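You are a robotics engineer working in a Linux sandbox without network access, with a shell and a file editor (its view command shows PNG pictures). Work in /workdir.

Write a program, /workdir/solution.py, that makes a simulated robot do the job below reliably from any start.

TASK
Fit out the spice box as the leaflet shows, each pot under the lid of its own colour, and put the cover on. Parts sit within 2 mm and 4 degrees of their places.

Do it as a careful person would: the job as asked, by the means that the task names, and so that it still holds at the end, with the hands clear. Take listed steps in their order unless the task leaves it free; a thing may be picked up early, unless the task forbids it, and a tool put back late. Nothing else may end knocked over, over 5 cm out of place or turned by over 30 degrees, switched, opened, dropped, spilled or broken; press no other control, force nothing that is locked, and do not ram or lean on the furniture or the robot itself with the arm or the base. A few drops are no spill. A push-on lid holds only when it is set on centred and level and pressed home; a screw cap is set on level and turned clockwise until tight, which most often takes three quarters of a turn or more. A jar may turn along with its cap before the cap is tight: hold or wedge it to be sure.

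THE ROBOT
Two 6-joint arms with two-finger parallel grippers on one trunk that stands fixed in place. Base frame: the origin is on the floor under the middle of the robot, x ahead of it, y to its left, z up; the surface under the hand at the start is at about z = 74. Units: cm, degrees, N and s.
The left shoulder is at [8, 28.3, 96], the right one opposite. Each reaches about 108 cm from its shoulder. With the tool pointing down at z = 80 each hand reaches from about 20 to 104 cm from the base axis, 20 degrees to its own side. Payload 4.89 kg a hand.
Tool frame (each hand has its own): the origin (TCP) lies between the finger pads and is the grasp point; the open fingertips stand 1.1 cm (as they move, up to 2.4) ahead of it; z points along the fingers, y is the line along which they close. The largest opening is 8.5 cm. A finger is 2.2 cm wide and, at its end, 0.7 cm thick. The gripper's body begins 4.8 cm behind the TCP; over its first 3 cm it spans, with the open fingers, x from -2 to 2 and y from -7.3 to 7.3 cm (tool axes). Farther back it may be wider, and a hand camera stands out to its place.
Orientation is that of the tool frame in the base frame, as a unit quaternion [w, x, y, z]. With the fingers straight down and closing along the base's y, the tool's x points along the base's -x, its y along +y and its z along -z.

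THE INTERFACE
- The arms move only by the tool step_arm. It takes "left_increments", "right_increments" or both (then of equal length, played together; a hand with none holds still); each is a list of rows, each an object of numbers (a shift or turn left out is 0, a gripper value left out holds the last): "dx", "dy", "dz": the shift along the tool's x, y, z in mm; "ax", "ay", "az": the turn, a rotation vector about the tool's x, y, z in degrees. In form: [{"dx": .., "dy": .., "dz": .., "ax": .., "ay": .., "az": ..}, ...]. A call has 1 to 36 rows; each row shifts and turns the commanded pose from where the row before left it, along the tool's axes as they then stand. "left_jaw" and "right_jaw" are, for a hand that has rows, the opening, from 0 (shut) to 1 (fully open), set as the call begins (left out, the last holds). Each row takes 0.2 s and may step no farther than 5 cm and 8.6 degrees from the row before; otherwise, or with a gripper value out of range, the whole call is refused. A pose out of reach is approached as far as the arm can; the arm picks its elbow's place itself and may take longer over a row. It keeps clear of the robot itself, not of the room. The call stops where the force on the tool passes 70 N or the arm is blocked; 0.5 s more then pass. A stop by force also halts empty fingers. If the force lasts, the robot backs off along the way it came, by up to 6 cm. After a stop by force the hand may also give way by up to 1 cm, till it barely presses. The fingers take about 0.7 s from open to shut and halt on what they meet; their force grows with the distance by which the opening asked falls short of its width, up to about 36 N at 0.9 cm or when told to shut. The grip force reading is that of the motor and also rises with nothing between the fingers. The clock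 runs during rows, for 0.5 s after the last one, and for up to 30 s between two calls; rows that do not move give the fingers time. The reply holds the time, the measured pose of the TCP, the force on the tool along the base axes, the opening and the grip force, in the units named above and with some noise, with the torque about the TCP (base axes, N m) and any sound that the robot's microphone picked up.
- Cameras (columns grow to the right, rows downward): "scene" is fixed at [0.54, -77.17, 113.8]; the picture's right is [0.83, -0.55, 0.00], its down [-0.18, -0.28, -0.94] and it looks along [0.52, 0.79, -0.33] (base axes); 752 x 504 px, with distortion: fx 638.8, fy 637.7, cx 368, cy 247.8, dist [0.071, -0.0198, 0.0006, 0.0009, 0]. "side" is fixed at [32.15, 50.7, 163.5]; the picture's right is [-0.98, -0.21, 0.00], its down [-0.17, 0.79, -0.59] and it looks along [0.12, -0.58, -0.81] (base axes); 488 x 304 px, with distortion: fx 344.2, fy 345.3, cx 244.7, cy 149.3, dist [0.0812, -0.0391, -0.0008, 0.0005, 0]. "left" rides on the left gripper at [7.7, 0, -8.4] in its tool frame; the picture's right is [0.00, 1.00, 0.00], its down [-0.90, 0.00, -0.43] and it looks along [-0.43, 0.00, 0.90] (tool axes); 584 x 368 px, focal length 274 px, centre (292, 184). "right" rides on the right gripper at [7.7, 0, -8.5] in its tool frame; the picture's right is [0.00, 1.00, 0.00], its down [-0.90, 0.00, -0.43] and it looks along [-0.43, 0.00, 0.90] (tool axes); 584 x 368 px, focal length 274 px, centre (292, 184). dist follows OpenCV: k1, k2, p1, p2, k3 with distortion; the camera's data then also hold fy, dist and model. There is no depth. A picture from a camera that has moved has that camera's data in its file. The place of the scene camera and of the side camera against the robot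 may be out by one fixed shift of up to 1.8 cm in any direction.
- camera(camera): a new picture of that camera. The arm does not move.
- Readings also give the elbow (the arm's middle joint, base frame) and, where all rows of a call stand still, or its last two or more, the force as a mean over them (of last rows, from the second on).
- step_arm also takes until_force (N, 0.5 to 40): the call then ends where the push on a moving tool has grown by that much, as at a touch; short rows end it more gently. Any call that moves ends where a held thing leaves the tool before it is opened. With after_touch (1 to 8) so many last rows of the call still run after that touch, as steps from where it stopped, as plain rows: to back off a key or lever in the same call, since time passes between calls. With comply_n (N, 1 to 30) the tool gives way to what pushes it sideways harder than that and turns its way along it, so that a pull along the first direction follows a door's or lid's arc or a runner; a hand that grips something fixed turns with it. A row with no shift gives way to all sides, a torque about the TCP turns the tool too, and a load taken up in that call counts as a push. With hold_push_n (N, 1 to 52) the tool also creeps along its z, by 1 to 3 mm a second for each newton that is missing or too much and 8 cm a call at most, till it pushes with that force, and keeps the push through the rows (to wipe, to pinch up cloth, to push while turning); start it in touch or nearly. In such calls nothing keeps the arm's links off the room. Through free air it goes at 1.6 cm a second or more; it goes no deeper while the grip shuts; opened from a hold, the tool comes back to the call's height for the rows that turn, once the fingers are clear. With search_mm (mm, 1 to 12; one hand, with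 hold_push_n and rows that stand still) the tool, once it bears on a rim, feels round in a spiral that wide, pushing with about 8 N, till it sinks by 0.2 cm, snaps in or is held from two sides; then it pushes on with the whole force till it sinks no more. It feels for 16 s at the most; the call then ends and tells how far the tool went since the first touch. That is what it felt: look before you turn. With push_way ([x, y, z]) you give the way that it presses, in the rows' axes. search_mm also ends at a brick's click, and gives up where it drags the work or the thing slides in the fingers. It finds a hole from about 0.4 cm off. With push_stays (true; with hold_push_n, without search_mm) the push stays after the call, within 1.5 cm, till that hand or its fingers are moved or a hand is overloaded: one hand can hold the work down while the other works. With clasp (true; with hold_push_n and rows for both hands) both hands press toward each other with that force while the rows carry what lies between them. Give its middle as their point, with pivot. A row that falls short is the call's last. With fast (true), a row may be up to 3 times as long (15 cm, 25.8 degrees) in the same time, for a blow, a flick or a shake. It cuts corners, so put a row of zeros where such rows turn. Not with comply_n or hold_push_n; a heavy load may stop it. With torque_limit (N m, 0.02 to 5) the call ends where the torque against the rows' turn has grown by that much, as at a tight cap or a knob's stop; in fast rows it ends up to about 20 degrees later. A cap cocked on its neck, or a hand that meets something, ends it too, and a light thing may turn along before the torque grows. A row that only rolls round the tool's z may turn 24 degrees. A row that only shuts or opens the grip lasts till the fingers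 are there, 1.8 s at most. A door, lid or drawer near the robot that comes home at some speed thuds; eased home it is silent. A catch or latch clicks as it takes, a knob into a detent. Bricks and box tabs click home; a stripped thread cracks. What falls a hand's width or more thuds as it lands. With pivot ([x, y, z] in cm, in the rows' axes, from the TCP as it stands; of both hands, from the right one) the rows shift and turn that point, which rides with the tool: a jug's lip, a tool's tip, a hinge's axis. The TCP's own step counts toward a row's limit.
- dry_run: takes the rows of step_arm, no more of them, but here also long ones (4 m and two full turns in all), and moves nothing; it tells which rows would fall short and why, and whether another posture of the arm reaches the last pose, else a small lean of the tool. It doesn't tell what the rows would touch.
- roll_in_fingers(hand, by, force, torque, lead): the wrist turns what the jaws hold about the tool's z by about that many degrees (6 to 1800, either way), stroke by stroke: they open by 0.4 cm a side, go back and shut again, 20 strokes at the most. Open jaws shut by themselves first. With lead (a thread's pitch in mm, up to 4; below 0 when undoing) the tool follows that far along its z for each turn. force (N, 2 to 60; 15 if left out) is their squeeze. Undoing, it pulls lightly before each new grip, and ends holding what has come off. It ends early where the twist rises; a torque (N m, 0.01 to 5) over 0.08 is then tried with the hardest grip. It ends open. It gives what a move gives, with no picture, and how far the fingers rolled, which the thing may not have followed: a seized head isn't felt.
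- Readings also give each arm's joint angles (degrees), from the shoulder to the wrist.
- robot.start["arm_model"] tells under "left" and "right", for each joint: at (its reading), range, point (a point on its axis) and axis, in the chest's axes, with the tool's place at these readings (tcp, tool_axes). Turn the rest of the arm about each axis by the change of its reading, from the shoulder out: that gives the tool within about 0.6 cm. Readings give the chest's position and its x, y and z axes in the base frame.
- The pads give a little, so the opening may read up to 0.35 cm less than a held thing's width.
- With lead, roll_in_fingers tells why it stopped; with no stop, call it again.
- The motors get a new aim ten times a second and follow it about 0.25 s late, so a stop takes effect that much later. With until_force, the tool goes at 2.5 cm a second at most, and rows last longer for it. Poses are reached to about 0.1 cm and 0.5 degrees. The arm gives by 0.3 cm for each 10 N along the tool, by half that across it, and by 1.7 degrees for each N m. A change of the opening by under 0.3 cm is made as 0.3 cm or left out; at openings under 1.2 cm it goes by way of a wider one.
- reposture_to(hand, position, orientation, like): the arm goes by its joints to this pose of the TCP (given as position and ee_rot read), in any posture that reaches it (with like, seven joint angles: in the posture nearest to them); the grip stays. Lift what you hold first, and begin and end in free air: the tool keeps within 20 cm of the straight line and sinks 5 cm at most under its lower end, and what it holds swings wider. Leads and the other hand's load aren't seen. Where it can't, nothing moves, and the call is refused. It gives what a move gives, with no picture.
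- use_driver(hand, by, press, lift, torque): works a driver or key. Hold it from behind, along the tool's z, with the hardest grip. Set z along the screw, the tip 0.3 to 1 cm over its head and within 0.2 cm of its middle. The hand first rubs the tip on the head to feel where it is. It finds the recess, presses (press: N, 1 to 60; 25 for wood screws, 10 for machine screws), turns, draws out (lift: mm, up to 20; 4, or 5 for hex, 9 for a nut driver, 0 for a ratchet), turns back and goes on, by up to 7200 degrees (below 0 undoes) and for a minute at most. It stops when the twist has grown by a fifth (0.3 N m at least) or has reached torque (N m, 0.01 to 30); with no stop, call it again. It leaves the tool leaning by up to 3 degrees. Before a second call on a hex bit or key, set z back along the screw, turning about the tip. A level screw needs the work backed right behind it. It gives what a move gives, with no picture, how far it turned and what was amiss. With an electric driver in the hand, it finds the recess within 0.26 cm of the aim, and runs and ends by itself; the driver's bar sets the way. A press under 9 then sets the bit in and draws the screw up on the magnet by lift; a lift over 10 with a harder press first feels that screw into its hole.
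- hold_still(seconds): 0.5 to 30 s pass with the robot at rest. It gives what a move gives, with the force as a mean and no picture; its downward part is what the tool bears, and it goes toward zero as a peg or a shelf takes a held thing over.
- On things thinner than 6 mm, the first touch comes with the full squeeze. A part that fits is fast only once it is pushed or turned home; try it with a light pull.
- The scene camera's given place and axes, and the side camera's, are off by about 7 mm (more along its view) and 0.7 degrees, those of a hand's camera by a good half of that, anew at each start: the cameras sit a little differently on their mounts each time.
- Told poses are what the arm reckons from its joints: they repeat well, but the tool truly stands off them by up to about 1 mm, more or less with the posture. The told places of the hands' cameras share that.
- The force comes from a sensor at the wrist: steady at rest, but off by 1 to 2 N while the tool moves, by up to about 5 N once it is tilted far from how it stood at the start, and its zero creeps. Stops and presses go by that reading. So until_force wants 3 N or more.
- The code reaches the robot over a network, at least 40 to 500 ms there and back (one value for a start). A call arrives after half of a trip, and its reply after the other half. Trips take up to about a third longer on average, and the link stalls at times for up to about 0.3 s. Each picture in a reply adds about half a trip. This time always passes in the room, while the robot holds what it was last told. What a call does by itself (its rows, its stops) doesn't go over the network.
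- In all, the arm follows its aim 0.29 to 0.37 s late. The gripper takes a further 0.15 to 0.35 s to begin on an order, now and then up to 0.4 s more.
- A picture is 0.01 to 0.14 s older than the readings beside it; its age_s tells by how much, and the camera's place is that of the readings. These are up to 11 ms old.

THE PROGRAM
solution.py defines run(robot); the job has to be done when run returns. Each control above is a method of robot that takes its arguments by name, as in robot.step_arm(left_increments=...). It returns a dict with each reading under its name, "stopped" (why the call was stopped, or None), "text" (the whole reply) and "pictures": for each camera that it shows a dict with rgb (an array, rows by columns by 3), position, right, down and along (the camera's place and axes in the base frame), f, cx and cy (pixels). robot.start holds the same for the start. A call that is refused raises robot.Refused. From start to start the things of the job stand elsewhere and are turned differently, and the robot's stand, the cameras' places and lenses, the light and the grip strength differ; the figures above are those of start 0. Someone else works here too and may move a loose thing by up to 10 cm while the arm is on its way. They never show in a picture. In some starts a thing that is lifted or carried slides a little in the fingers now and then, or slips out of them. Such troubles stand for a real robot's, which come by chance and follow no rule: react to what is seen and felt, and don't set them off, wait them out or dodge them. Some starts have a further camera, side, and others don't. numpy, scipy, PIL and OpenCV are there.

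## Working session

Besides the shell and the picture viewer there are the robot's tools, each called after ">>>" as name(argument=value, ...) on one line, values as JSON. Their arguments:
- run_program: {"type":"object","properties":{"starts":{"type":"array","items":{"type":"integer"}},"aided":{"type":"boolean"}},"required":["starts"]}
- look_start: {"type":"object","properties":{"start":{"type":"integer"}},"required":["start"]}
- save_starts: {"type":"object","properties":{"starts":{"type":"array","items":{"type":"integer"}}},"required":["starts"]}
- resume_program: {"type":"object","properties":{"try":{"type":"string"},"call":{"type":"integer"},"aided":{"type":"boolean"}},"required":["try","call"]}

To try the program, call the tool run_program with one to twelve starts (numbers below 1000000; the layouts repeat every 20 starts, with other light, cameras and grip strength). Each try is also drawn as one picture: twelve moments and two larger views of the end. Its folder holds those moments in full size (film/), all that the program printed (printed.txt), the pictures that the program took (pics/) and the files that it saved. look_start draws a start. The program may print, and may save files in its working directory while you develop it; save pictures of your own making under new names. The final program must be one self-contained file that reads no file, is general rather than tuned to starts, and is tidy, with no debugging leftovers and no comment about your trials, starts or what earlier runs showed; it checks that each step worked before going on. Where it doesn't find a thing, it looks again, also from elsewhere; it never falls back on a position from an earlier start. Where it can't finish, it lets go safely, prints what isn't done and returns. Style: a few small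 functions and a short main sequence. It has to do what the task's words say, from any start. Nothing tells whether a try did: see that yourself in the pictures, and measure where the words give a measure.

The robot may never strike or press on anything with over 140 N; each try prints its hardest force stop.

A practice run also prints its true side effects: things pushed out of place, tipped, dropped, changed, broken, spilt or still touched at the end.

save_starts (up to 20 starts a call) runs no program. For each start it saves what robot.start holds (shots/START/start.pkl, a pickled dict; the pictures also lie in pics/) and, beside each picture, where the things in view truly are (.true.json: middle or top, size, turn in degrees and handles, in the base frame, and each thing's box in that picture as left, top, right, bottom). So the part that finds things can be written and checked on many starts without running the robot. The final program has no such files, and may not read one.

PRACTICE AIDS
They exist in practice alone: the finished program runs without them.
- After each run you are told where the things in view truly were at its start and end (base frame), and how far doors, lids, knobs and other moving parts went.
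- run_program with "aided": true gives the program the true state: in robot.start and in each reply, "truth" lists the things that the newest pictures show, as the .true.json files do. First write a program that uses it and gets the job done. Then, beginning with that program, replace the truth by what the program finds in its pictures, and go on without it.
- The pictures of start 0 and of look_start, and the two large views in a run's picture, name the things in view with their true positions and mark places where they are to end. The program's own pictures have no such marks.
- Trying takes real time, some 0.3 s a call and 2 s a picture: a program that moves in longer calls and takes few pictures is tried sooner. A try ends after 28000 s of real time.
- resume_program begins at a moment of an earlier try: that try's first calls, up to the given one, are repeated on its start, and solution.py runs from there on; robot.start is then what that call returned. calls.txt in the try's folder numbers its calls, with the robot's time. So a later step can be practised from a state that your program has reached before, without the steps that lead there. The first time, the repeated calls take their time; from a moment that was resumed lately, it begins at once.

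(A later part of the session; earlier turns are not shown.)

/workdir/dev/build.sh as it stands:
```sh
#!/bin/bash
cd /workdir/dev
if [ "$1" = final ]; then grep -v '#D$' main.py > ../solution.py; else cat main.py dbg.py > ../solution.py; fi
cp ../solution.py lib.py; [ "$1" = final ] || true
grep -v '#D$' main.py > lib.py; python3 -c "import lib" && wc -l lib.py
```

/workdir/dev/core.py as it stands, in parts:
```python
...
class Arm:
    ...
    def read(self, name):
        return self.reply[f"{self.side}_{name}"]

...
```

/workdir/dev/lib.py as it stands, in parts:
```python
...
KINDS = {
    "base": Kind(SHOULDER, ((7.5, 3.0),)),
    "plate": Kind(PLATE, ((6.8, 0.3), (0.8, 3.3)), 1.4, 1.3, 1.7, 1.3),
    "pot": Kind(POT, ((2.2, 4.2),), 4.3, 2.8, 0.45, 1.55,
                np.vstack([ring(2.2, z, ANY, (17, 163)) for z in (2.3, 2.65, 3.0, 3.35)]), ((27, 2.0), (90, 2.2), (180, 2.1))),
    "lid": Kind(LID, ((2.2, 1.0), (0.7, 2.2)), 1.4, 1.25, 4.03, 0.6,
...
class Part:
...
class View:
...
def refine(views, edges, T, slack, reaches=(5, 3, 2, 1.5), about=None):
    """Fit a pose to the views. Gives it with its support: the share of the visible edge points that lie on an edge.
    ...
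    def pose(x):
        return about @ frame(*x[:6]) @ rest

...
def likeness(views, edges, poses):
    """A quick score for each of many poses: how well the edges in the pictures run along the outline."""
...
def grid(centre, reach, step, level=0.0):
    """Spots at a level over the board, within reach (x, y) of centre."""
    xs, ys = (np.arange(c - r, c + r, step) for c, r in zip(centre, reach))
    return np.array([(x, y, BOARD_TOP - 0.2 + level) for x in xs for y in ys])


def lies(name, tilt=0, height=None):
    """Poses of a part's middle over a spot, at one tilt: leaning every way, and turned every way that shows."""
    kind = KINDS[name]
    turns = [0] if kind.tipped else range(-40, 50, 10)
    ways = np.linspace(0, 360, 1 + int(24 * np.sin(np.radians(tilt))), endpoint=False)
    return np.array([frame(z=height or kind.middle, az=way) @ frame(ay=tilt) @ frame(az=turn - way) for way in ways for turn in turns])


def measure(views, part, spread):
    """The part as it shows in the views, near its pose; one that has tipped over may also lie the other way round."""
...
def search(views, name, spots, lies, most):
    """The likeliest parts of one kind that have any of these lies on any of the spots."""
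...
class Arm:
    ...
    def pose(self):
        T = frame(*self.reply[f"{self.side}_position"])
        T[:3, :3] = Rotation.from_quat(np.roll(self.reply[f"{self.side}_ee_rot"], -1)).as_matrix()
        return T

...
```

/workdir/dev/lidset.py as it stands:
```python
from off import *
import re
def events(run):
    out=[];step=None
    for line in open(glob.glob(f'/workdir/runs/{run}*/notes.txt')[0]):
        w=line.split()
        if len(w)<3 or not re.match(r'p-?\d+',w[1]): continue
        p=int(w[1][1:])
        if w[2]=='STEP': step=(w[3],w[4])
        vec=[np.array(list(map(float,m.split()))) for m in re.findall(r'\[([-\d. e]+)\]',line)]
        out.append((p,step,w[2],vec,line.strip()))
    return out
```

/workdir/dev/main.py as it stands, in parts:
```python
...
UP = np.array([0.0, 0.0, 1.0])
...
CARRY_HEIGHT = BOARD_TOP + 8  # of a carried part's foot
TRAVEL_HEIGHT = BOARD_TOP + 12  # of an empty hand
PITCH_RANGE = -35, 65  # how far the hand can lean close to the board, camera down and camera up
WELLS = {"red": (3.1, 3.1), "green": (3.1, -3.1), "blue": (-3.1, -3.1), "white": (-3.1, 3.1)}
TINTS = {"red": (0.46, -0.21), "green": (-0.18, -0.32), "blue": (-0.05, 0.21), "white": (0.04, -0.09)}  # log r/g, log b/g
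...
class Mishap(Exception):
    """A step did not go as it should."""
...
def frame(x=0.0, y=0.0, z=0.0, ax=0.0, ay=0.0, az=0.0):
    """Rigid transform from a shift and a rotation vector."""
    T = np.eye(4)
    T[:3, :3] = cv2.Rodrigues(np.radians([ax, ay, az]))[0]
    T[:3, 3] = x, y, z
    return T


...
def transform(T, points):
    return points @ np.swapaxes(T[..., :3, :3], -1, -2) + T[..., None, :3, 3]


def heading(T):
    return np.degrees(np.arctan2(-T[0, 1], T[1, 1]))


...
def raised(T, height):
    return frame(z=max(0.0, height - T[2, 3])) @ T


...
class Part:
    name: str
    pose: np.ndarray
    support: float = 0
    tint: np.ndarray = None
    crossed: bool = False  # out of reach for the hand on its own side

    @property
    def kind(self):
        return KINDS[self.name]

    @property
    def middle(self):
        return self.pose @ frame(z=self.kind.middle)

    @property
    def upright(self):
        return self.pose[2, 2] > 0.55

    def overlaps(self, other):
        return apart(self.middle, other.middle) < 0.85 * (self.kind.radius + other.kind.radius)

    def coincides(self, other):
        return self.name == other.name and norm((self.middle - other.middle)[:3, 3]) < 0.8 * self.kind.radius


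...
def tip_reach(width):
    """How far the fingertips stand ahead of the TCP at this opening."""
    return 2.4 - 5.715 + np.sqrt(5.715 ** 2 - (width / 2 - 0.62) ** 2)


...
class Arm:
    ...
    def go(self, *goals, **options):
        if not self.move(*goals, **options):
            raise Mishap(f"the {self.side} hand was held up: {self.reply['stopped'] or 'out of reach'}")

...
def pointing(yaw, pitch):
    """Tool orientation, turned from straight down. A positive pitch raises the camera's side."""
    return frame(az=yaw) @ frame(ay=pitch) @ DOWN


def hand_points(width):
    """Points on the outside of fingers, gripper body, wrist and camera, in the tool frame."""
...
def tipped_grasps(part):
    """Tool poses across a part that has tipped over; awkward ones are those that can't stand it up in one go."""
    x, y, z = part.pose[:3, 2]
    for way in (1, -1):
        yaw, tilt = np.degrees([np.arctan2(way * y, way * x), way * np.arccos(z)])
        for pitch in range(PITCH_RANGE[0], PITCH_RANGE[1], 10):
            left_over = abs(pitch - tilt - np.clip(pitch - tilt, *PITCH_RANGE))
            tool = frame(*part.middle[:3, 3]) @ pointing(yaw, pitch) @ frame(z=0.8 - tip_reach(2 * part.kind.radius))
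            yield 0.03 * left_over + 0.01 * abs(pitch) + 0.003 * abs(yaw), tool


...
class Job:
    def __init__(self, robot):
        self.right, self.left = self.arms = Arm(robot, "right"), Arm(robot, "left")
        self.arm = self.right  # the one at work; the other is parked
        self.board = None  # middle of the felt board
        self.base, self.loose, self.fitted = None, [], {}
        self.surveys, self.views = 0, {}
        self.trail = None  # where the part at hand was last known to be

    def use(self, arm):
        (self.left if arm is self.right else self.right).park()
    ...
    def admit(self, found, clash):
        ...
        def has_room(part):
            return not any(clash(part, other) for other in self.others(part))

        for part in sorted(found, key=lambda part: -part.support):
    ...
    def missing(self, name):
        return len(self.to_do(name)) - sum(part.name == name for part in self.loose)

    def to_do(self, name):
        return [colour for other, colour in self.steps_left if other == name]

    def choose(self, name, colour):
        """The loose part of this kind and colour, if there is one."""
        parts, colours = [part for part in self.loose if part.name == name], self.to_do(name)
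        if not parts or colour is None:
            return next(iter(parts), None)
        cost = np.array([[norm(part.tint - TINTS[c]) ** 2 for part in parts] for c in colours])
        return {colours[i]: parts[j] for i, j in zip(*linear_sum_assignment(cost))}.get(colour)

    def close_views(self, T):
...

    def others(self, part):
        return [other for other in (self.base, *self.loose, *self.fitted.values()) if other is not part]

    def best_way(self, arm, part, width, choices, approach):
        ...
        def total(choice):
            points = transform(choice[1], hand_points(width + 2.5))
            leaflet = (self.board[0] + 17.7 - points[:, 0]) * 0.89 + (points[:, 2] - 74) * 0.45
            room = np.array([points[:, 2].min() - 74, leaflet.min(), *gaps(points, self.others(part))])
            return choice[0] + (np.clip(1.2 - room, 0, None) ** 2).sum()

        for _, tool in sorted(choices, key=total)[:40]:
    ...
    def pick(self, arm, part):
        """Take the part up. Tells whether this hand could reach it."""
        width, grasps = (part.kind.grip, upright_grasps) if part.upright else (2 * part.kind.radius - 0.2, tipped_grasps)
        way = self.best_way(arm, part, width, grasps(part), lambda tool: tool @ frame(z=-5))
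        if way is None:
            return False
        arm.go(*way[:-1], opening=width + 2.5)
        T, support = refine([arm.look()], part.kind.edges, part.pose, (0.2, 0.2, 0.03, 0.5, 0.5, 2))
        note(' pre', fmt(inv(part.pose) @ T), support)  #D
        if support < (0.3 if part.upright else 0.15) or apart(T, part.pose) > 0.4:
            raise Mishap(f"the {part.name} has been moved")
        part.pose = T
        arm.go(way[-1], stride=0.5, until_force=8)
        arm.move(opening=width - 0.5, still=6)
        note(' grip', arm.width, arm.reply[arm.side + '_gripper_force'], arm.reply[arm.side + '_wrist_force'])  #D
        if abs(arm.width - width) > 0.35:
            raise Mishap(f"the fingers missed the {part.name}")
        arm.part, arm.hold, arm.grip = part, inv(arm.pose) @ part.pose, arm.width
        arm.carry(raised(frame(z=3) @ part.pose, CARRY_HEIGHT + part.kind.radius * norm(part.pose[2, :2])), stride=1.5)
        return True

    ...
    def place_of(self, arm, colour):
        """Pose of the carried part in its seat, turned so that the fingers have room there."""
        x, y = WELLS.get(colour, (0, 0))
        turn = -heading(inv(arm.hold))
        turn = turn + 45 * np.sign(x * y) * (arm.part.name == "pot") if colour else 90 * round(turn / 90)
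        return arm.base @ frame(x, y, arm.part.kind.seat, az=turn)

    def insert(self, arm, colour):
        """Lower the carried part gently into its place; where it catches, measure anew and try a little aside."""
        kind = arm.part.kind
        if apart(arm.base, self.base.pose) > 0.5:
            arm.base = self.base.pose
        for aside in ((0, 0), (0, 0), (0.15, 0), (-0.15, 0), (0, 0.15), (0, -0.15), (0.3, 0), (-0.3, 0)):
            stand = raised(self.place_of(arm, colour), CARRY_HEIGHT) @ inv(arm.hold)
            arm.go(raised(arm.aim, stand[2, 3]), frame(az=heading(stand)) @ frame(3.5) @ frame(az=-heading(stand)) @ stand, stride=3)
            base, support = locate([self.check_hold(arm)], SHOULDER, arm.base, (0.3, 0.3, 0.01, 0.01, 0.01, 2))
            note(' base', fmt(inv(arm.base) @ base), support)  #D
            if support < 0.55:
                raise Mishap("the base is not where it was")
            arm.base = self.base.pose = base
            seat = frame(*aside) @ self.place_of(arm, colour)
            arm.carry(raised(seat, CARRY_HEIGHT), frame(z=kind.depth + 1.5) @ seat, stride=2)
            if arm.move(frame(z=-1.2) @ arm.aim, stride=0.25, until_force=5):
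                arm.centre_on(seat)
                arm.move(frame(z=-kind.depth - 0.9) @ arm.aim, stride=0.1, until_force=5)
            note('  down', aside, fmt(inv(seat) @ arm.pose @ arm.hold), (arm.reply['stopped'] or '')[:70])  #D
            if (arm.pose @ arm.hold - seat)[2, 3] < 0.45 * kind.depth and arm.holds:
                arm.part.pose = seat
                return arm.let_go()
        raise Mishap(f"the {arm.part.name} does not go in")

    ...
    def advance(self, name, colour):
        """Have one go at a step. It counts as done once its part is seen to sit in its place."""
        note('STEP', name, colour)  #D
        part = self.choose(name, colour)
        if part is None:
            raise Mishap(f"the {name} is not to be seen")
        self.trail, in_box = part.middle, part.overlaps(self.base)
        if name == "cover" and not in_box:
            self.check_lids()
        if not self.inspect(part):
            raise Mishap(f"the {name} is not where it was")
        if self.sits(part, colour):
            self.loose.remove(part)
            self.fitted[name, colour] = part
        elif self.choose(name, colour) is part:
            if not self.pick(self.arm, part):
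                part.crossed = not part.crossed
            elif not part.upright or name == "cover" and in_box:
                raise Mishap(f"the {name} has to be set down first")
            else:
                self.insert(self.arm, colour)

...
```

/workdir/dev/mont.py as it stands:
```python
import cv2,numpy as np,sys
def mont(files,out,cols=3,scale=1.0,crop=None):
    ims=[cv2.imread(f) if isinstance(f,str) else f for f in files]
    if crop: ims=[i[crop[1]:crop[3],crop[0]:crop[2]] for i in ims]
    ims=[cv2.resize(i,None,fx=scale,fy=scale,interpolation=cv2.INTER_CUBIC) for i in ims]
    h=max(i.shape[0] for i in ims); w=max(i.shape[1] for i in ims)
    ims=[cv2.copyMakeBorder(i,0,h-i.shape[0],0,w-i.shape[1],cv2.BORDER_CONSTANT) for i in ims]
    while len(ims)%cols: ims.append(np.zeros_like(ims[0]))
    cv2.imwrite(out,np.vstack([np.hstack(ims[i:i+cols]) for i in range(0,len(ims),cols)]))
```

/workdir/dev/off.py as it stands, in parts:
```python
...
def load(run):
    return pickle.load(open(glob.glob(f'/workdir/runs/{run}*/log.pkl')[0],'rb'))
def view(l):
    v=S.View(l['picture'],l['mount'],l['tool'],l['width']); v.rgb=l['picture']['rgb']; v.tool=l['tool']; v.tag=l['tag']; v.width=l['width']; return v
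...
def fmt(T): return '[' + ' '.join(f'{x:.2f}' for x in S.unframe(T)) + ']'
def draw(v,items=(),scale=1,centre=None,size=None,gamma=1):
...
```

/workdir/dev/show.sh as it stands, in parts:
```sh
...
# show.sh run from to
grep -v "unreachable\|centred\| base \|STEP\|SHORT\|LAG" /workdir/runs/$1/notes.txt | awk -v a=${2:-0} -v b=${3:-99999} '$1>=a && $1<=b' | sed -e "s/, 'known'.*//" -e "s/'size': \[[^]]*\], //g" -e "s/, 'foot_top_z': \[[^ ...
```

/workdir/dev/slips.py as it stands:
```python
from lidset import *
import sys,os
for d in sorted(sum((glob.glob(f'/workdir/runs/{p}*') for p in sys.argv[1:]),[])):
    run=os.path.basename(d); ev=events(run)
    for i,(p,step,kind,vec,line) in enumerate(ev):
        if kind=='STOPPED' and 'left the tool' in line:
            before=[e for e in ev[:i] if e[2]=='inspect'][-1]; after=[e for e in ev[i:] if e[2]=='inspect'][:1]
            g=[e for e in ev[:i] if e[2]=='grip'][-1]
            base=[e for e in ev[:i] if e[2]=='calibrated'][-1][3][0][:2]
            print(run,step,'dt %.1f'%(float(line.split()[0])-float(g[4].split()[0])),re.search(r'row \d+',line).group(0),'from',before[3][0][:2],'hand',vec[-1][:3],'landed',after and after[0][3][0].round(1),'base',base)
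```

```bash
cd /workdir/dev && cat > dstat.py <<'E'
import glob,re,collections,numpy as np
st=collections.defaultdict(list)
for f in sorted(glob.glob('/workdir/runs/01[2-9]_start*/notes.txt')):
    step=None
    for ln in open(f):
        m=re.search(r'STEP (\w+) (\w+)',ln)
        if m: step=m.group(1)
        m=re.search(r' down \([^)]*\) \[([^]]*)\]',ln)
        if m: st[step].append(float(m.group(1).split()[2]))
for k,v in st.items(): print(k,np.sort(v).round(2).tolist())
E
python3 dstat.py
```

```text
plate [0.05, 0.05, 0.06, 0.07, 0.07, 0.07, 0.07, 0.07, 0.09, 0.09, 0.11, 0.11, 0.11, 0.12, 0.12, 0.13, 0.14, 0.34, 0.71, 0.75, 0.77, 0.77, 0.79, 0.83, 0.84, 0.84, 0.88, 0.91, 0.92, 0.94, 1.0, 1.12, 1.18, 1.28, 1.34, 1.34, 1.6]
pot [-0.08, -0.07, -0.06, -0.05, -0.04, -0.03, -0.03, -0.03, -0.02, -0.02, -0.02, -0.01, -0.01, -0.01, -0.01, -0.01, -0.01, -0.01, 0.0, 0.0, -0.0, -0.0, -0.0, 0.01, 0.01, 0.01, 0.01, 0.01, 0.01, 0.01, 0.02, 0.02, 0.02, 0.03, 0.03, 0.03, 0.04, 0.04, 0.04, 0.05, 0.05, 0.05, 0.05, 0.06, 0.06, 0.06, 0.06, 0.07, 0.07, 0.07, 0.07, 0.08, 0.08, 0.08, 0.08, 0.08, 0.08, 0.09, 0.1, 0.1, 0.12, 0.12, 0.13, 0.13, 0.13, 0.17, 0.23, 1.09, 1.1, 1.15, 1.17, 1.21, 1.22, 1.23, 1.29, 1.29, 1.43, 1.45, 1.48, 1.49, 1.54, 1.56, 1.57, 1.57, 1.57, 1.58, 1.62, 1.68, 3.06, 3.06, 3.31, 3.42, 3.44, 3.45, 3.48, 3.51, 3.52, 3.53, 3.55, 3.67]
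lid [-0.85, -0.8, -0.8, -0.78, -0.64, -0.58, -0.2, -0.19, -0.18, -0.14, -0.14, -0.14, -0.14, -0.13, -0.12, -0.11, -0.11, -0.11, -0.1, -0.09, -0.09, -0.09, -0.09, -0.09, -0.09, -0.09, -0.09, -0.09, -0.08, -0.08, -0.08, -0.08, -0.08, -0.08, -0.07, -0.07, -0.07, -0.07, -0.07, -0.06, -0.06, -0.06, -0.05, -0.05, -0.05, -0.04, -0.04, -0.04, -0.03, -0.03, -0.03, -0.02, -0.02, -0.02, -0.01, -0.01, -0.01, 0.01, 0.01, 0.02, 0.02, 0.03, 0.04, 0.07]
cover [-0.07, -0.07, -0.07, -0.07, -0.06, -0.06, -0.06, -0.05, -0.05, -0.04, -0.04, -0.02, -0.01]
```

```bash
cd /workdir/dev && cat > v1.py <<'E'
from off import *
L=load('015_start39')
ims=[draw(view(L[i]),[],scale=1) for i in (92,93,94,244)]
cv2.imwrite('/tmp/a.png',np.vstack([np.hstack(ims[:2]),np.hstack(ims[2:])]))
E
python3 v1.py; grep -n "SHORT\|found" ../runs/015_start39/notes.txt | awk '$2>590 && $2<700' | cut -c1-400
```

```text
92: 603.7 p091  found lid [39.05 -31.23 74.88 0.62 -1.31 0.00] 0.92 [-0.2  -0.31] 
93: 603.7 p091  found lid [67.20 -18.44 74.93 -0.45 -0.62 -0.00] 0.91 [-0.11  0.21] 
94: 603.7 p091  found cover [61.55 -38.04 74.96 0.12 -0.16 -12.30] 0.90 [0. 0.] 
95: 603.7 p091  found lid [45.52 18.20 74.74 0.64 -0.23 -0.00] 0.80 [ 0.43 -0.25] 
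96: 603.7 p091  found lid [54.67 7.33 74.78 1.69 3.18 0.00] 0.66 [ 0.03 -0.12] 
97: 603.7 p091  found pot [50.87 16.59 76.94 38.05 -80.77 4.90] 0.73 [-0.11  0.3 ] TIPPED
98: 603.7 p091  found pot [60.74 3.68 77.04 2.41 94.01 -35.83] 0.63 [-0.3 -0.4] TIPPED
```

View /tmp/a.png

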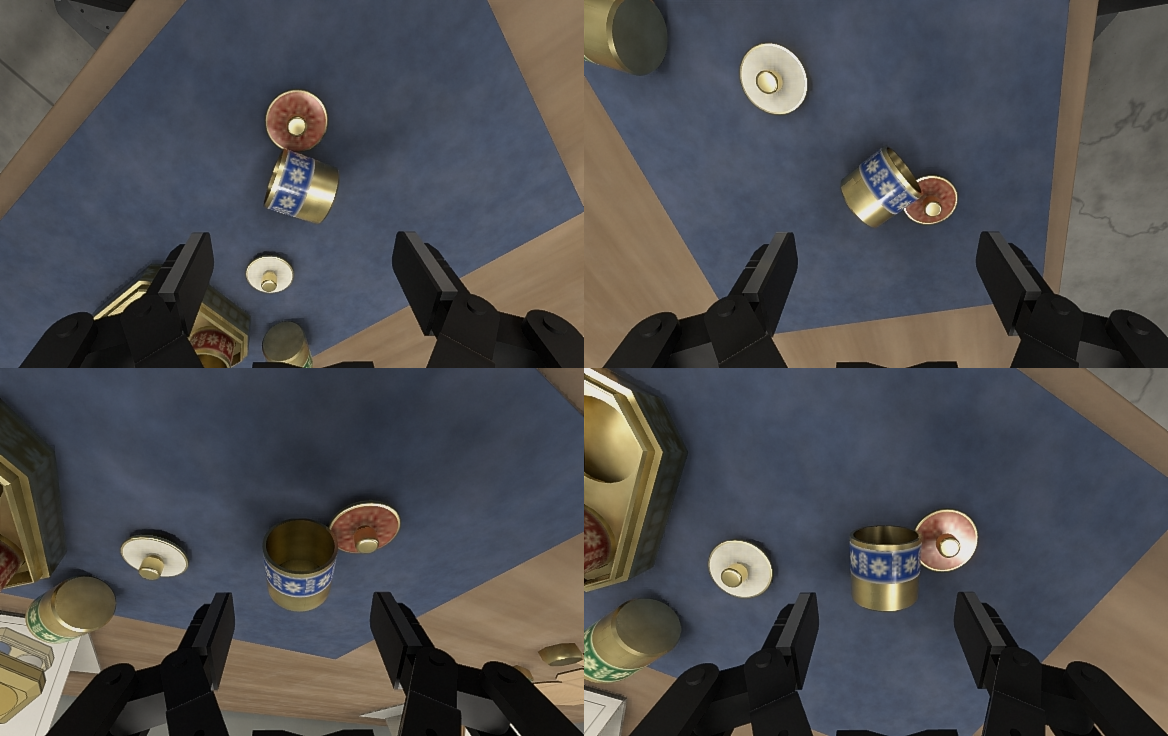

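```bash
cd /workdir/dev && cp main.py main_v4.py && python3 - <<'E'
import re
s=open('main.py').read()
def rep(a,b,n=1):
    global s
    assert s.count(a)==n,(a,s.count(a))
    s=s.replace(a,b)
rep("""            return not any(clash(part, other) for other in self.others(part))
""","""            return not any(clash(part, other) for other in self.known)
""")
rep("""    def others(self, part):
        return [other for other in (self.base, *self.loose, *self.fitted.values()) if other is not part]
""","""    def others(self, part):
        return [other for other in self.known if other is not part]
""")
rep("""    @property
    def steps_left(self):""","""    @property
    def known(self):
        return self.base, *self.loose, *self.fitted.values()

    @property
    def steps_left(self):""")
rep('''        """The loose part of this kind and colour, if there is one."""
        parts, colours = [part for part in self.loose if part.name == name], self.to_do(name)
        if not parts or colour is None:
            return next(iter(parts), None)
        cost = np.array([[norm(part.tint - TINTS[c]) ** 2 for part in parts] for c in colours])
        return {colours[i]: parts[j] for i, j in zip(*linear_sum_assignment(cost))}.get(colour)
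''','''        """The loose part of this kind and colour. Colours are told apart by comparing, so the set must be whole."""
        if self.missing(name):
            raise Mishap(f"a {name} is not to be seen")
        parts, colours = [part for part in self.loose if part.name == name], self.to_do(name)
        cost = [[norm(part.tint - TINTS.get(c, 0)) ** 2 for part in parts] for c in colours]
        return parts[linear_sum_assignment(cost)[1][colours.index(colour)]]
''')
rep("""        if part is None:
            raise Mishap(f"the {name} is not to be seen")
""","")
rep("""            if (arm.pose @ arm.hold - seat)[2, 3] < 0.45 * kind.depth and arm.holds:""",
"""            if -0.4 < (arm.pose @ arm.hold - seat)[2, 3] < 0.45 * kind.depth and arm.holds:""")
rep("""            stand = raised(self.place_of(arm, colour), CARRY_HEIGHT) @ inv(arm.hold)
            arm.go(raised(arm.aim, stand[2, 3]), frame(az=heading(stand)) @ frame(3.5) @ frame(az=-heading(stand)) @ stand, stride=3)
""","""            stand = raised(self.place_of(arm, colour), CARRY_HEIGHT) @ inv(arm.hold)
            stand[:2, 3] = arm.base[:2, 3] + frame(az=heading(stand))[:2, 0] * 2.8  # the camera sees the base's near edge
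            arm.go(raised(arm.aim, stand[2, 3]), stand, stride=3)
""")
rep("""            tool = frame(*part.middle[:3, 3]) @ pointing(yaw, pitch) @ frame(z=0.8 - tip_reach(2 * part.kind.radius))
            yield 0.03 * left_over + 0.01 * abs(pitch) + 0.003 * abs(yaw), tool
""","""            for level in (0.6, 1, 1.4):
                spot = transform(part.pose, level * part.kind.middle * UP)[0]
                tool = frame(*spot) @ pointing(yaw, pitch) @ frame(z=0.8 - tip_reach(2 * part.kind.radius))
                yield 0.03 * left_over + 0.01 * abs(pitch) + 0.003 * abs(yaw) + 0.4 * abs(level - 1), tool
""")
rep("""            return choice[0] + (np.clip(1.2 - room, 0, None) ** 2).sum()
""","""            repeats = sum(norm(choice[1] - tool) < 0.8 for tool in self.tried)
            return choice[0] + (np.clip(1.2 - room, 0, None) ** 2).sum() + 0.3 * repeats
""")
rep("""        self.trail = None  # where the part at hand was last known to be
""","""        self.trail = None  # where the part at hand was last known to be
        self.tried = []  # tool poses of the grasps so far
""")
rep("""        arm.go(*way[:-1], opening=width + 2.5)
""","""        self.tried.append(way[-1])
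        arm.go(*way[:-1], opening=width + FINGER_ROOM)
""")
rep("hand_points(width + 2.5)","hand_points(width + FINGER_ROOM)")
rep("""PITCH_RANGE =""","""FINGER_ROOM = 1.8  # how much wider than a part the fingers open to take it
PITCH_RANGE =""")
open('main.py','w').write(s)
E
./build.sh; grep -h "HUNT\|TRUE" ../runs/015_start*/notes.txt | sed -e "s/, 'known'.*//" -e "s/'size': \[[^]]*\], //g" -e "s/, 'foot_top_z': \[[^]]*\]//g" -e "s/, 'box': \[[^]]*\]//g" | cut -c1-200 | head -40; for r in 31 35 39 41; do echo $r; grep -h "DROP" ../runs/015_start$r/notes.txt; done
```

```text
809 lib.py
 228.7 p040 HUNT plate {'trail': [47.4, 11.4, 86.7], 'truth': [{'name': 'well plate', 'centre': [50.6, 21.2, 78.2], 'yaw': 92.0, 'tilt': 16}]
 269.4 p043 TRUE plate [50.74 20.82 76.55 -16.02 -0.19 1.67] 0.92 0.79 well plate
1649.4 p213 HUNT lid {'trail': [69.3, 16.4, 76.0], 'truth': [{'name': 'green pot lid', 'centre': [51.5, 6.8, 76.4], 'yaw': 100.0, 'tilt': 0}, {'name': 'white pot lid', 'centre': [52.5, 6.8, 78.5], 'ya
1687.2 p216 TRUE lid [51.56 7.00 75.15 2.87 4.99 0.01] 0.25 0.22 green pot lid
1700.3 p219 TRUE lid [52.21 6.97 77.60 0.75 19.06 -0.13] 0.65 0.65 white pot lid
1766.0 p233 HUNT lid {'trail': [51.6, 7.0, 75.7], 'truth': [{'name': 'green pot lid', 'centre': [51.5, 6.8, 76.4], 'yaw': 100.0, 'tilt': 0}, {'name': 'white pot lid', 'centre': [52.5, 6.8, 78.5], 'yaw
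1803.6 p236 TRUE lid [51.61 6.95 75.31 2.76 0.58 -0.01] 0.28 0.24 green pot lid
1817.0 p239 TRUE lid [52.25 6.94 77.59 0.40 18.30 0.36] 0.62 0.66 white pot lid
1881.8 p253 HUNT lid {'trail': [51.6, 6.9, 75.8], 'truth': [{'name': 'green pot lid', 'centre': [51.5, 6.8, 76.4], 'yaw': 100.0, 'tilt': 0}, {'name': 'white pot lid', 'centre': [52.5, 6.8, 78.5], 'yaw
1918.2 p256 TRUE lid [51.60 6.93 75.33 -1.97 2.05 0.00] 0.30 0.24 green pot lid
1931.4 p259 TRUE lid [52.25 6.94 77.58 -0.12 18.42 0.45] 0.67 0.68 white pot lid
2028.0 p275 HUNT lid {'trail': [51.6, 6.9, 75.8], 'truth': [{'name': 'green pot lid', 'centre': [51.5, 6.8, 76.4], 'yaw': 100.0, 'tilt': 0}, {'name': 'white pot lid', 'centre': [52.5, 6.8, 78.5], 'yaw
2045.2 p278 TRUE lid [51.54 6.97 75.27 1.19 4.02 0.02] 0.27 0.24 green pot lid
2058.5 p281 TRUE lid [52.20 6.95 77.61 -0.08 18.92 -0.43] 0.64 0.67 white pot lid
2250.4 p312 HUNT lid {'trail': [56.0, 23.4, 77.1], 'truth': [{'name': 'green pot lid', 'centre': [51.5, 6.8, 76.4], 'yaw': 101.0, 'tilt': 0}, {'name': 'white pot lid', 'centre': [52.5, 6.8, 78.5], 'ya
2288.4 p315 TRUE lid [51.57 6.89 75.34 2.30 0.27 -0.01] 0.27 0.20 green pot lid
2301.7 p318 TRUE lid [52.29 6.91 77.58 -0.49 18.18 0.50] 0.58 0.63 white pot lid
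2242.0 p362 HUNT lid {'trail': [89.6, 10.8, 76.4], 'truth': [{'name': 'green pot lid', 'centre': [75.6, -5.8, 77.1], 'yaw': 18.0, 'tilt': 70}]
2249.1 p365 TRUE lid [74.73 -5.06 76.66 43.06 52.46 0.51] 0.41 0.29 green pot lid
 214.7 p040 HUNT plate {'trail': [63.0, 0.6, 86.5], 'truth': [{'name': 'well plate', 'centre': [68.0, 11.2, 78.5], 'yaw': 176.0, 'tilt': 25}]
 254.6 p043 TRUE plate [67.42 10.78 76.93 -17.23 17.44 -0.57] 0.65 0.60 well plate
 191.1 p040 HUNT plate {'trail': [70.6, -4.3, 86.6], 'truth': [{'name': 'well plate', 'centre': [70.8, 5.2, 79.5], 'yaw': 180.0, 'tilt': 0}]
 229.6 p043 TRUE plate [70.66 5.19 77.83 0.16 -0.33 -0.31] 0.74 0.73 well plate
31
 171.8 p028 DROP ('plate', None) [49.81 17.08]
 353.8 p052 DROP ('pot', 'red') [52.51 11.44]
 535.2 p073 DROP ('pot', 'green') [50.49 13.85]
 735.5 p098 DROP ('pot', 'blue') [55.25 10.89]
35
 137.8 p028 DROP ('plate', None) [69.55 10.77]
 822.0 p118 DROP ('pot', 'white') [69.17 -3.12]
1133.7 p161 DROP ('lid', 'green') [72.47 -3.18]
39
 162.0 p028 DROP ('plate', None) [64.9   6.21]
 388.3 p058 DROP ('pot', 'green') [55.65  2.1 ]
 550.4 p079 DROP ('pot', 'blue') [53.02 -2.78]
41
 144.6 p028 DROP ('plate', None) [70.64  1.69]
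 299.6 p052 DROP ('pot', 'red') [6.668e+01 3.000e-02]
```

```bash
cd /workdir/dev && python3 slips.py 2>/dev/null | tail -40; cat > v1.py <<'E'
from off import *
L=load('015_start31'); V=[view(L[i]) for i in (41,42,43)]
for name in ('plate','pot','lid'):
    k=S.KINDS[name]
    spots=S.grid((50,20),(10,10),0.5); li=S.lies(name,16)
    P=np.tile(li,(len(spots),1,1)); P[:,:3,3]+=np.repeat(spots,len(li),0); P=P[:50000]
    e=k.edges[::1+len(k.edges)//70]
    t=time.time(); S.likeness(V,e,P); print(name,len(e),len(P),len(P)*3/(time.time()-t))
    t=time.time(); S.measure(V,S.Part(name,P[0]),(0.4,0.4,0.5,3,3,3)); print(' measure',time.time()-t)
    t=time.time(); S.refine(V,k.edges,P[0],(0.4,0.4,0.5,3,3,3)); print(' refine',time.time()-t)
E
python3 v1.py
```

```text
plate 64 50000 164966.2815110351
 measure 0.1381666660308838
 refine 0.013225555419921875
pot 62 11200 166457.93497056572
 measure 0.17762351036071777
 refine 0.02162313461303711
lid 60 11200 176101.99395951602
 measure 0.1282665729522705
 refine 0.011686086654663086
```

```bash
cd /workdir/dev && cat > h1.py <<'E'
from off import *
import sys
def heap(views,name,centre,reach=12):
    spots=np.vstack([S.grid(centre,(reach,reach),0.55,level) for level in np.arange(0,6,0.7)])
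    tilts=range(0,181,22) if S.KINDS[name].tipped else (0,10,20,30)
    return [p for tilt in tilts for p in S.search(views,name,spots,S.lies(name,tilt),4)]
cases=[('015_start31','plate',(41,42,43),(47.4,11.4)),('015_start39','plate',(41,42,43),(63,0.6)),('015_start41','plate',(41,42,43),(70.6,-4.3)),
 ('015_start35','lid',(363,364,365),(75,-3)),('015_start31','lid',(217,218,219),(54,9)),('015_start41','pot',(53,54,57,58),(68,0))]
ims=[]
for run,name,idx,c in cases:
    L=load(run); V=[view(L[i]) for i in idx]
    t=time.time(); F=sorted(heap(V,name,c),key=lambda p:-p.support)
    print(run,name,round(time.time()-t))
    for p in F[:6]: print('  ',fmt(p.middle),round(np.degrees(np.arccos(p.pose[2,2]))),round(p.support,2),p.tint)
    ims.append(np.hstack([draw(v,[(p.kind.edges,p.pose) for p in F[:1]],centre=F[0].middle[:3,3],size=200,scale=2) for v in V[:3]]))
cv2.imwrite('/tmp/a.png',np.hstack([np.vstack(ims[:3]),np.vstack(ims[3:])]))
E
python3 h1.py
```

```text
015_start31 plate 89
   [50.71 20.84 76.74 -16.00 -0.07 1.64] 16 0.92 [0. 0.]
   [50.71 20.84 76.73 -16.16 -0.13 1.58] 16 0.92 [0. 0.]
   [50.71 20.84 76.74 -15.97 -0.06 1.65] 16 0.92 [0. 0.]
   [50.71 20.84 76.74 -15.92 -0.05 1.69] 16 0.92 [0. 0.]
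   [50.71 20.83 76.75 -15.92 -0.06 1.69] 16 0.92 [0. 0.]
   [50.71 20.84 76.75 -15.97 -0.06 1.66] 16 0.92 [0. 0.]
015_start39 plate 82
   [67.46 10.83 77.02 -17.10 17.35 -0.63] 24 0.69 [0. 0.]
   [67.45 10.83 77.03 -17.15 17.39 -0.64] 24 0.69 [0. 0.]
   [67.45 10.83 77.03 -17.17 17.37 -0.66] 24 0.68 [0. 0.]
   [67.45 10.83 77.03 -17.17 17.37 -0.66] 24 0.68 [0. 0.]
   [67.46 10.84 77.00 -17.14 17.42 -0.59] 24 0.68 [0. 0.]
   [67.45 10.83 77.03 -17.17 17.40 -0.66] 24 0.68 [0. 0.]
015_start41 plate 75
   [70.71 5.20 77.99 0.35 -0.08 -0.59] 0 0.88 [0. 0.]
   [70.71 5.20 77.99 0.35 -0.10 -0.60] 0 0.88 [0. 0.]
   [70.71 5.20 77.99 0.38 -0.17 -0.61] 0 0.88 [0. 0.]
   [70.71 5.20 77.99 0.45 -0.18 -0.60] 0 0.88 [0. 0.]
   [70.71 5.20 77.99 0.47 -0.16 -0.59] 0 0.88 [0. 0.]
   [70.71 5.19 78.00 0.34 0.05 -0.57] 0 0.88 [0. 0.]
015_start35 lid 37
   [66.39 -7.66 75.73 -115.27 15.52 7.18] 116 0.85 [ 0.12 -0.46]
   [71.91 2.71 76.04 39.27 78.39 5.01] 88 0.76 [0. 0.]
   [71.61 -2.84 79.47 1.77 -1.58 24.99] 2 0.76 [ 0.03 -0.07]
   [71.65 -2.80 79.56 2.67 -1.12 -3.96] 3 0.75 [ 0.03 -0.07]
   [71.66 -2.78 79.59 2.65 -1.44 2.37] 3 0.75 [ 0.03 -0.07]
   [71.64 -2.80 79.56 2.42 -1.10 1.04] 3 0.75 [ 0.03 -0.07]
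015_start31 lid 35
   [51.57 13.26 79.41 0.49 -0.68 -0.00] 1 0.78 [ 0.49 -0.27]
   [46.25 1.84 75.15 12.80 -56.54 150.85] 41 0.74 [-0.02 -0.05]
   [52.29 6.92 77.98 -0.76 19.70 -4.67] 20 0.72 [ 0.02 -0.13]
   [51.56 13.28 79.43 1.12 0.23 -0.04] 1 0.72 [ 0.48 -0.27]
   [52.29 6.92 77.97 16.03 15.32 93.82] 20 0.7 [ 0.02 -0.13]
   [52.35 7.07 78.15 15.13 14.74 88.15] 19 0.69 [ 0.03 -0.13]
015_start41 pot 51
   [68.16 -2.88 79.09 -0.44 -0.20 1.87] 0 0.8 [ 0.51 -0.33]
   [68.15 -2.88 79.10 -0.33 0.17 65.35] 0 0.8 [ 0.52 -0.33]
   [68.16 -2.87 79.09 -0.31 -0.05 3.64] 0 0.8 [ 0.52 -0.34]
   [68.15 -2.87 79.09 0.01 0.26 99.21] 0 0.8 [ 0.52 -0.31]
   [68.15 -2.87 79.09 -0.28 -0.16 -170.89] 0 0.79 [ 0.51 -0.31]
   [68.15 -2.88 79.10 -0.26 0.04 -0.01] 0 0.79 [ 0.51 -0.32]
```

View /tmp/a.png

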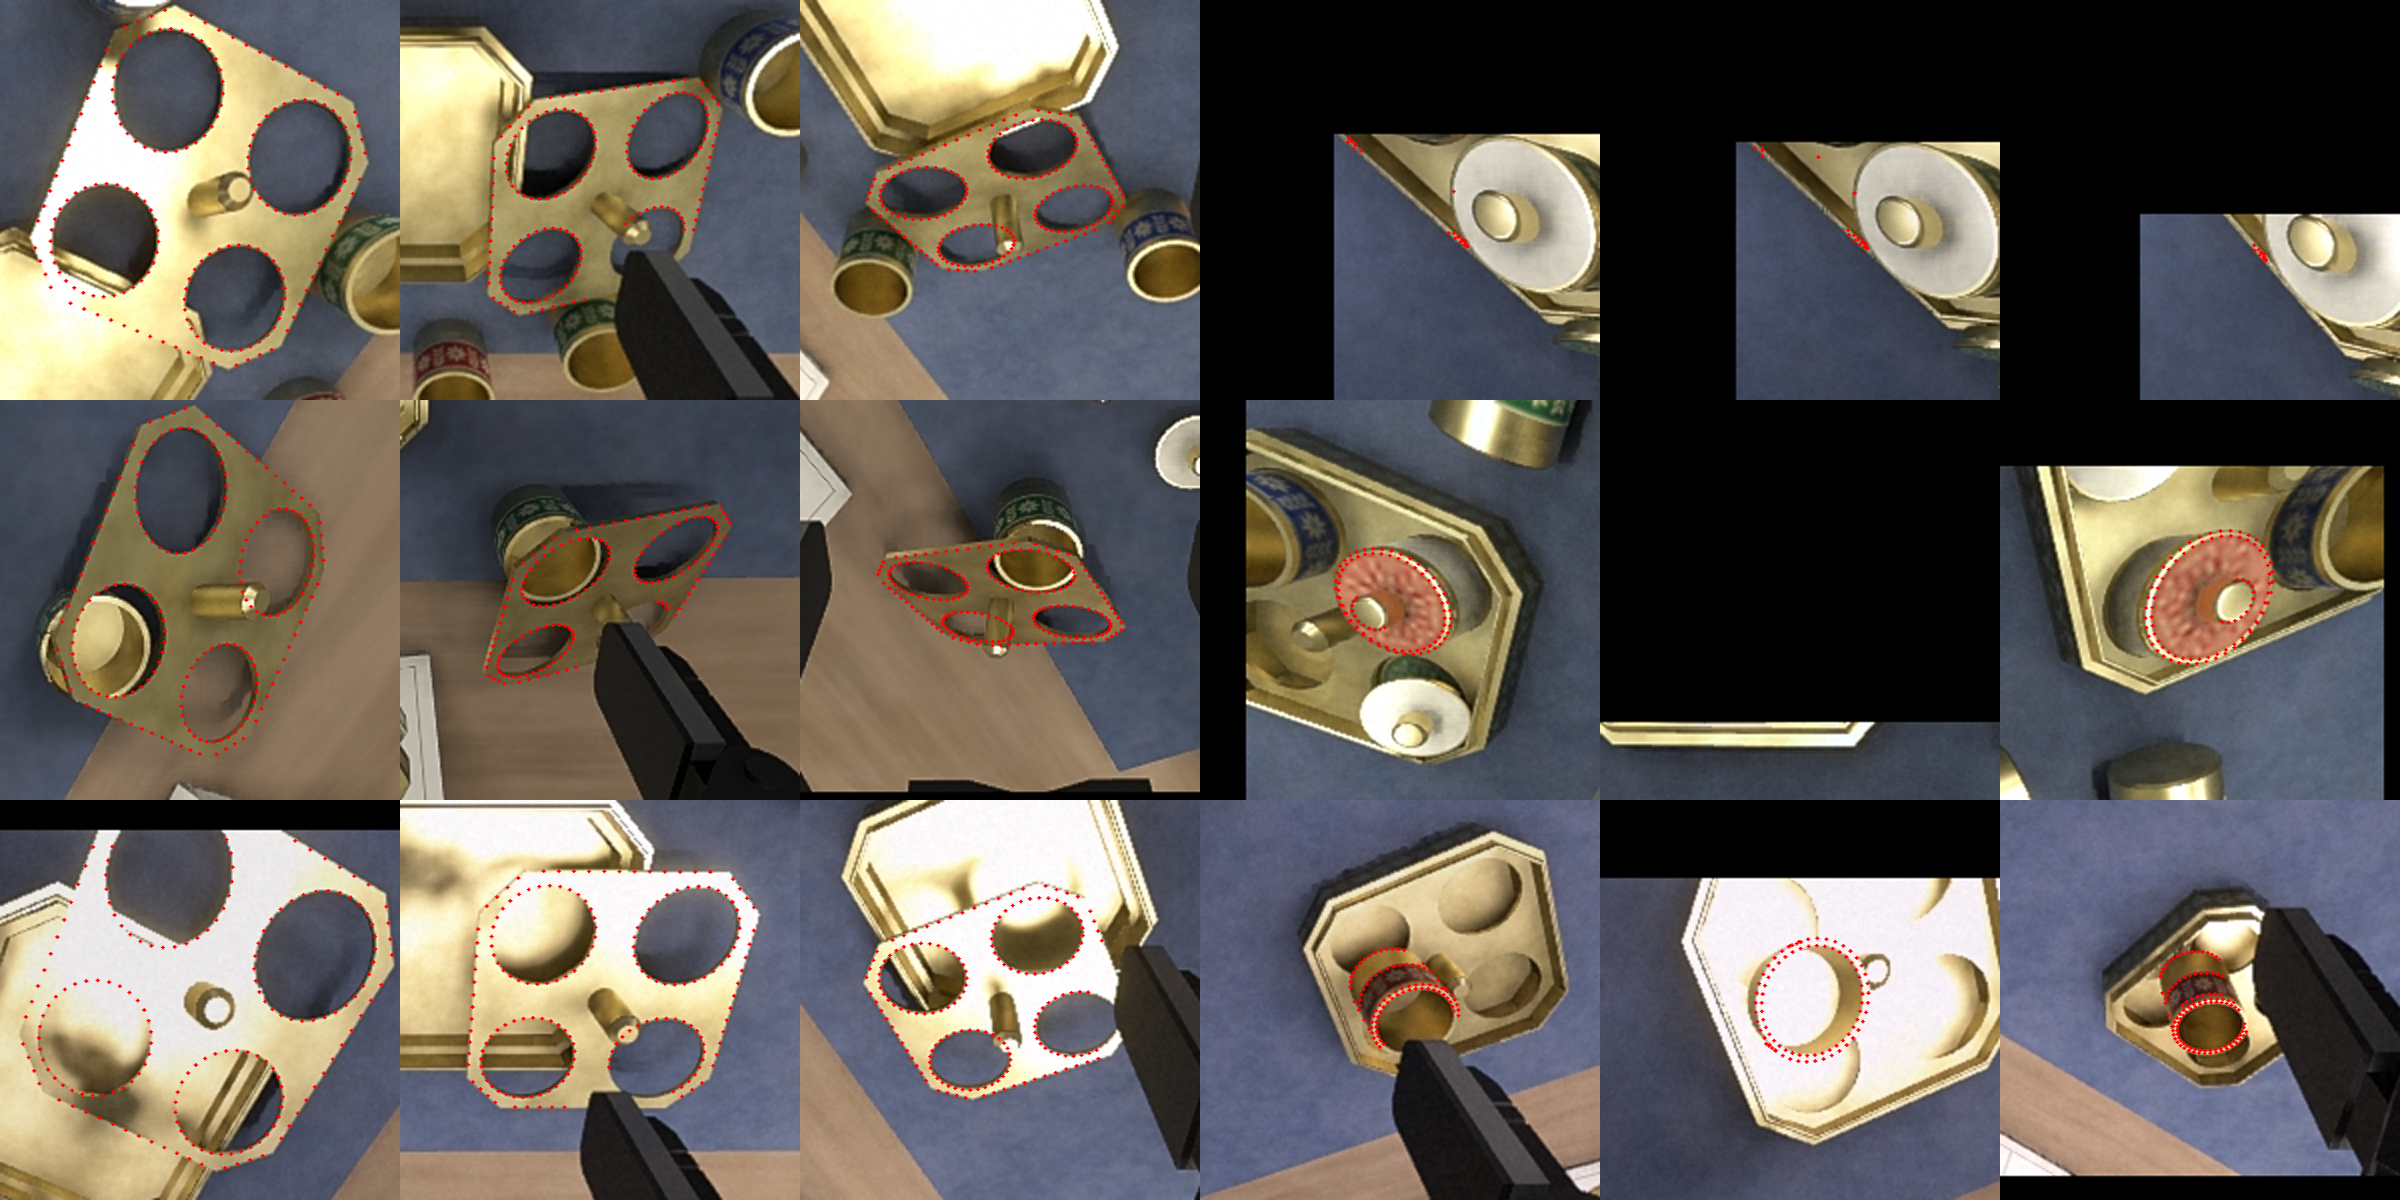

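```bash
cd /workdir/dev && cat slips.py | head -30; grep -h "STOPPED\|MISHAP" ../runs/01[1-4]_start*/notes.txt | grep -v "not to be seen\|not where" | cut -c1-230 | head -50
```

```text
from lidset import *
import sys,os
for d in sorted(sum((glob.glob(f'/workdir/runs/{p}*') for p in sys.argv[1:]),[])):
    run=os.path.basename(d); ev=events(run)
    for i,(p,step,kind,vec,line) in enumerate(ev):
        if kind=='STOPPED' and 'left the tool' in line:
            before=[e for e in ev[:i] if e[2]=='inspect'][-1]; after=[e for e in ev[i:] if e[2]=='inspect'][:1]
            g=[e for e in ev[:i] if e[2]=='grip'][-1]
            base=[e for e in ev[:i] if e[2]=='calibrated'][-1][3][0][:2]
            print(run,step,'dt %.1f'%(float(line.split()[0])-float(g[4].split()[0])),re.search(r'row \d+',line).group(0),'from',before[3][0][:2],'hand',vec[-1][:3],'landed',after and after[0][3][0].round(1),'base',base)
 149.6 p028 STOPPED stopped in row 9 (left hand): the held thing left the tool; the commanded pose is now the measured one 0.77 [50.73 15.87 86.70 -16.17 178.93 -0.18]
 149.6 p028 MISHAP the left hand was held up: stopped in row 9 (left hand): the held thing left the tool; the commanded pose is now the measured one
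 295.9 p049 MISHAP the pot has to be stood up first
 403.2 p064 MISHAP the pot has been moved
 500.8 p079 MISHAP the pot has been moved
 596.7 p094 MISHAP the pot has been moved
 694.6 p109 MISHAP the pot has been moved
 791.8 p124 MISHAP the pot has been moved
 887.8 p139 MISHAP the pot has been moved
 985.5 p154 MISHAP the pot has been moved
1106.8 p169 MISHAP the pot has to be stood up first
1647.4 p234 STOPPED stopped in row 7 (right hand): the held thing left the tool; the commanded pose is now the measured one 1.73 [58.79 -21.37 90.32 0.18 179.66 0.00]
1647.4 p234 MISHAP the right hand was held up: stopped in row 7 (right hand): the held thing left the tool; the commanded pose is now the measured one
 130.2 p028 MISHAP the plate has been moved
 547.8 p069 MISHAP the lid is out of reach
 650.5 p083 MISHAP the lid is out of reach
 753.1 p097 MISHAP the lid is out of reach
 855.7 p111 MISHAP the lid is out of reach
 960.9 p125 MISHAP the lid is out of reach
1065.8 p139 MISHAP the lid is out of reach
1169.7 p153 MISHAP the lid is out of reach
1272.7 p167 MISHAP the lid is out of reach
1376.4 p181 MISHAP the lid is out of reach
1478.9 p195 MISHAP the lid is out of reach
1581.7 p209 MISHAP the lid is out of reach
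1687.5 p223 MISHAP the lid is out of reach
 158.7 p028 STOPPED stopped in row 5 (left hand): the held thing left the tool; the commanded pose is now the measured one 0.84 [71.65 39.99 84.41 0.18 179.43 0.18]
 158.7 p028 MISHAP the left hand was held up: stopped in row 5 (left hand): the held thing left the tool; the commanded pose is now the measured one
 739.2 p097 STOPPED stopped in row 5 (right hand): the held thing left the tool; the commanded pose is now the measured one 1.68 [69.58 -23.29 87.98 0.35 -176.13 -5.47]
 739.2 p097 MISHAP the right hand was held up: stopped in row 5 (right hand): the held thing left the tool; the commanded pose is now the measured one
 204.4 p034 MISHAP the fingers missed the pot
 649.0 p091 STOPPED stopped in row 11 (left hand): the held thing left the tool; the commanded pose is now the measured one 0.92 [67.38 10.50 86.44 39.49 169.67 -10.13]
 649.0 p091 MISHAP the left hand was held up: stopped in row 11 (left hand): the held thing left the tool; the commanded pose is now the measured one
 785.9 p112 STOPPED stopped in row 9 (right hand): the held thing left the tool; the commanded pose is now the measured one 1.68 [77.52 -12.18 89.89 -10.96 -179.31 2.16]
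 785.9 p112 MISHAP the right hand was held up: stopped in row 9 (right hand): the held thing left the tool; the commanded pose is now the measured one
 304.5 p049 MISHAP the pot has been moved
 151.2 p028 MISHAP the plate has been moved
 256.3 p043 STOPPED stopped in row 7 (left hand): the held thing left the tool; the commanded pose is now the measured one 0.80 [54.27 28.53 86.83 0.00 179.77 -0.18]
 256.3 p043 MISHAP the left hand was held up: stopped in row 7 (left hand): the held thing left the tool; the commanded pose is now the measured one
 826.6 p112 MISHAP the lid has been moved
 181.0 p034 MISHAP the pot has been moved
```

```bash
cd /workdir/dev && python3 slips.py 00 01 2>&1 | cut -c1-220 | tail -20
```

```text
Traceback (most recent call last):
  File "/workdir/dev/slips.py", line 4, in <module>
    run=os.path.basename(d); ev=events(run)
                                ~~~~~~^^^^^
  File "/workdir/dev/lidset.py", line 5, in events
    for line in open(glob.glob(f'/workdir/runs/{run}*/notes.txt')[0]):
                     ~~~~~~~~~~~~~~~~~~~~~~~~~~~~~~~~~~~~~~~~~~~~^^^
IndexError: list index out of range
```

```bash
cd /workdir/dev && python3 slips.py 008 009 010 011 012 013 014 2>&1 | cut -c1-220 | tail -20
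```

```text
008_start28 ('pot', 'blue') dt 2.3 row 7 from [31.08 16.07] hand [31.17 16.04 87.6 ] landed [44.9 -3.1 73.8 -0.2  0.2 -1. ] base [48.46  0.07]
Traceback (most recent call last):
  File "/workdir/dev/slips.py", line 4, in <module>
    run=os.path.basename(d); ev=events(run)
                                ~~~~~~^^^^^
  File "/workdir/dev/lidset.py", line 5, in events
    for line in open(glob.glob(f'/workdir/runs/{run}*/notes.txt')[0]):
                     ~~~~~~~~~~~~~~~~~~~~~~~~~~~~~~~~~~~~~~~~~~~~^^^
IndexError: list index out of range
```

```bash
cd /workdir/dev && python3 slips.py 011 012 013 014 2>&1 | cut -c1-220 | tail -20; grep -h "left the tool" ../runs/*/printed.txt | wc -l
```

```text
013_start28 ('plate', 'None') dt 4.7 row 9 from [49.27 36.59] hand [50.73 15.87 86.7 ] landed [ 50.2  22.7  74.9  -0.   -0.2 -10.5] base [48.47  0.07]
013_start28 ('cover', 'None') dt 1.9 row 7 from [ 58.84 -21.23] hand [ 58.79 -21.37  90.32] landed [ 58.8 -21.3  74.9   0.   -0.  -18.2] base [48.47  0.07]
014_start32 ('plate', 'None') dt 1.8 row 5 from [71.65 40.2 ] hand [71.65 39.99 84.41] landed [ 71.6  40.2  74.9   0.1  -0.2 -11.9] base [58.66 10.09]
014_start32 ('cover', 'None') dt 1.7 row 5 from [ 69.05 -22.87] hand [ 69.58 -23.29  87.98] landed [ 69.4 -22.8  74.8   4.    3.8  13.1] base [58.66 10.09]
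014_start37 ('lid', 'white') dt 5.0 row 11 from [56.44 32.41] hand [67.38 10.5  86.44] landed [64.8 14.1 75.   1.4  1.5 -0. ] base [73.44 -5.01]
014_start37 ('cover', 'None') dt 4.7 row 9 from [ 79.8  -34.68] hand [ 77.52 -12.18  89.89] landed [ 79.3 -18.5  75.    0.   -0.3   3.6] base [73.44 -5.01]
014_start40 ('plate', 'None') dt 2.4 row 7 from [54.16 28.73] hand [54.27 28.53 86.83] landed [ 54.1  28.6  74.9  -0.1  -0.1 -20.2] base [48.42  0.1 ]
14
```

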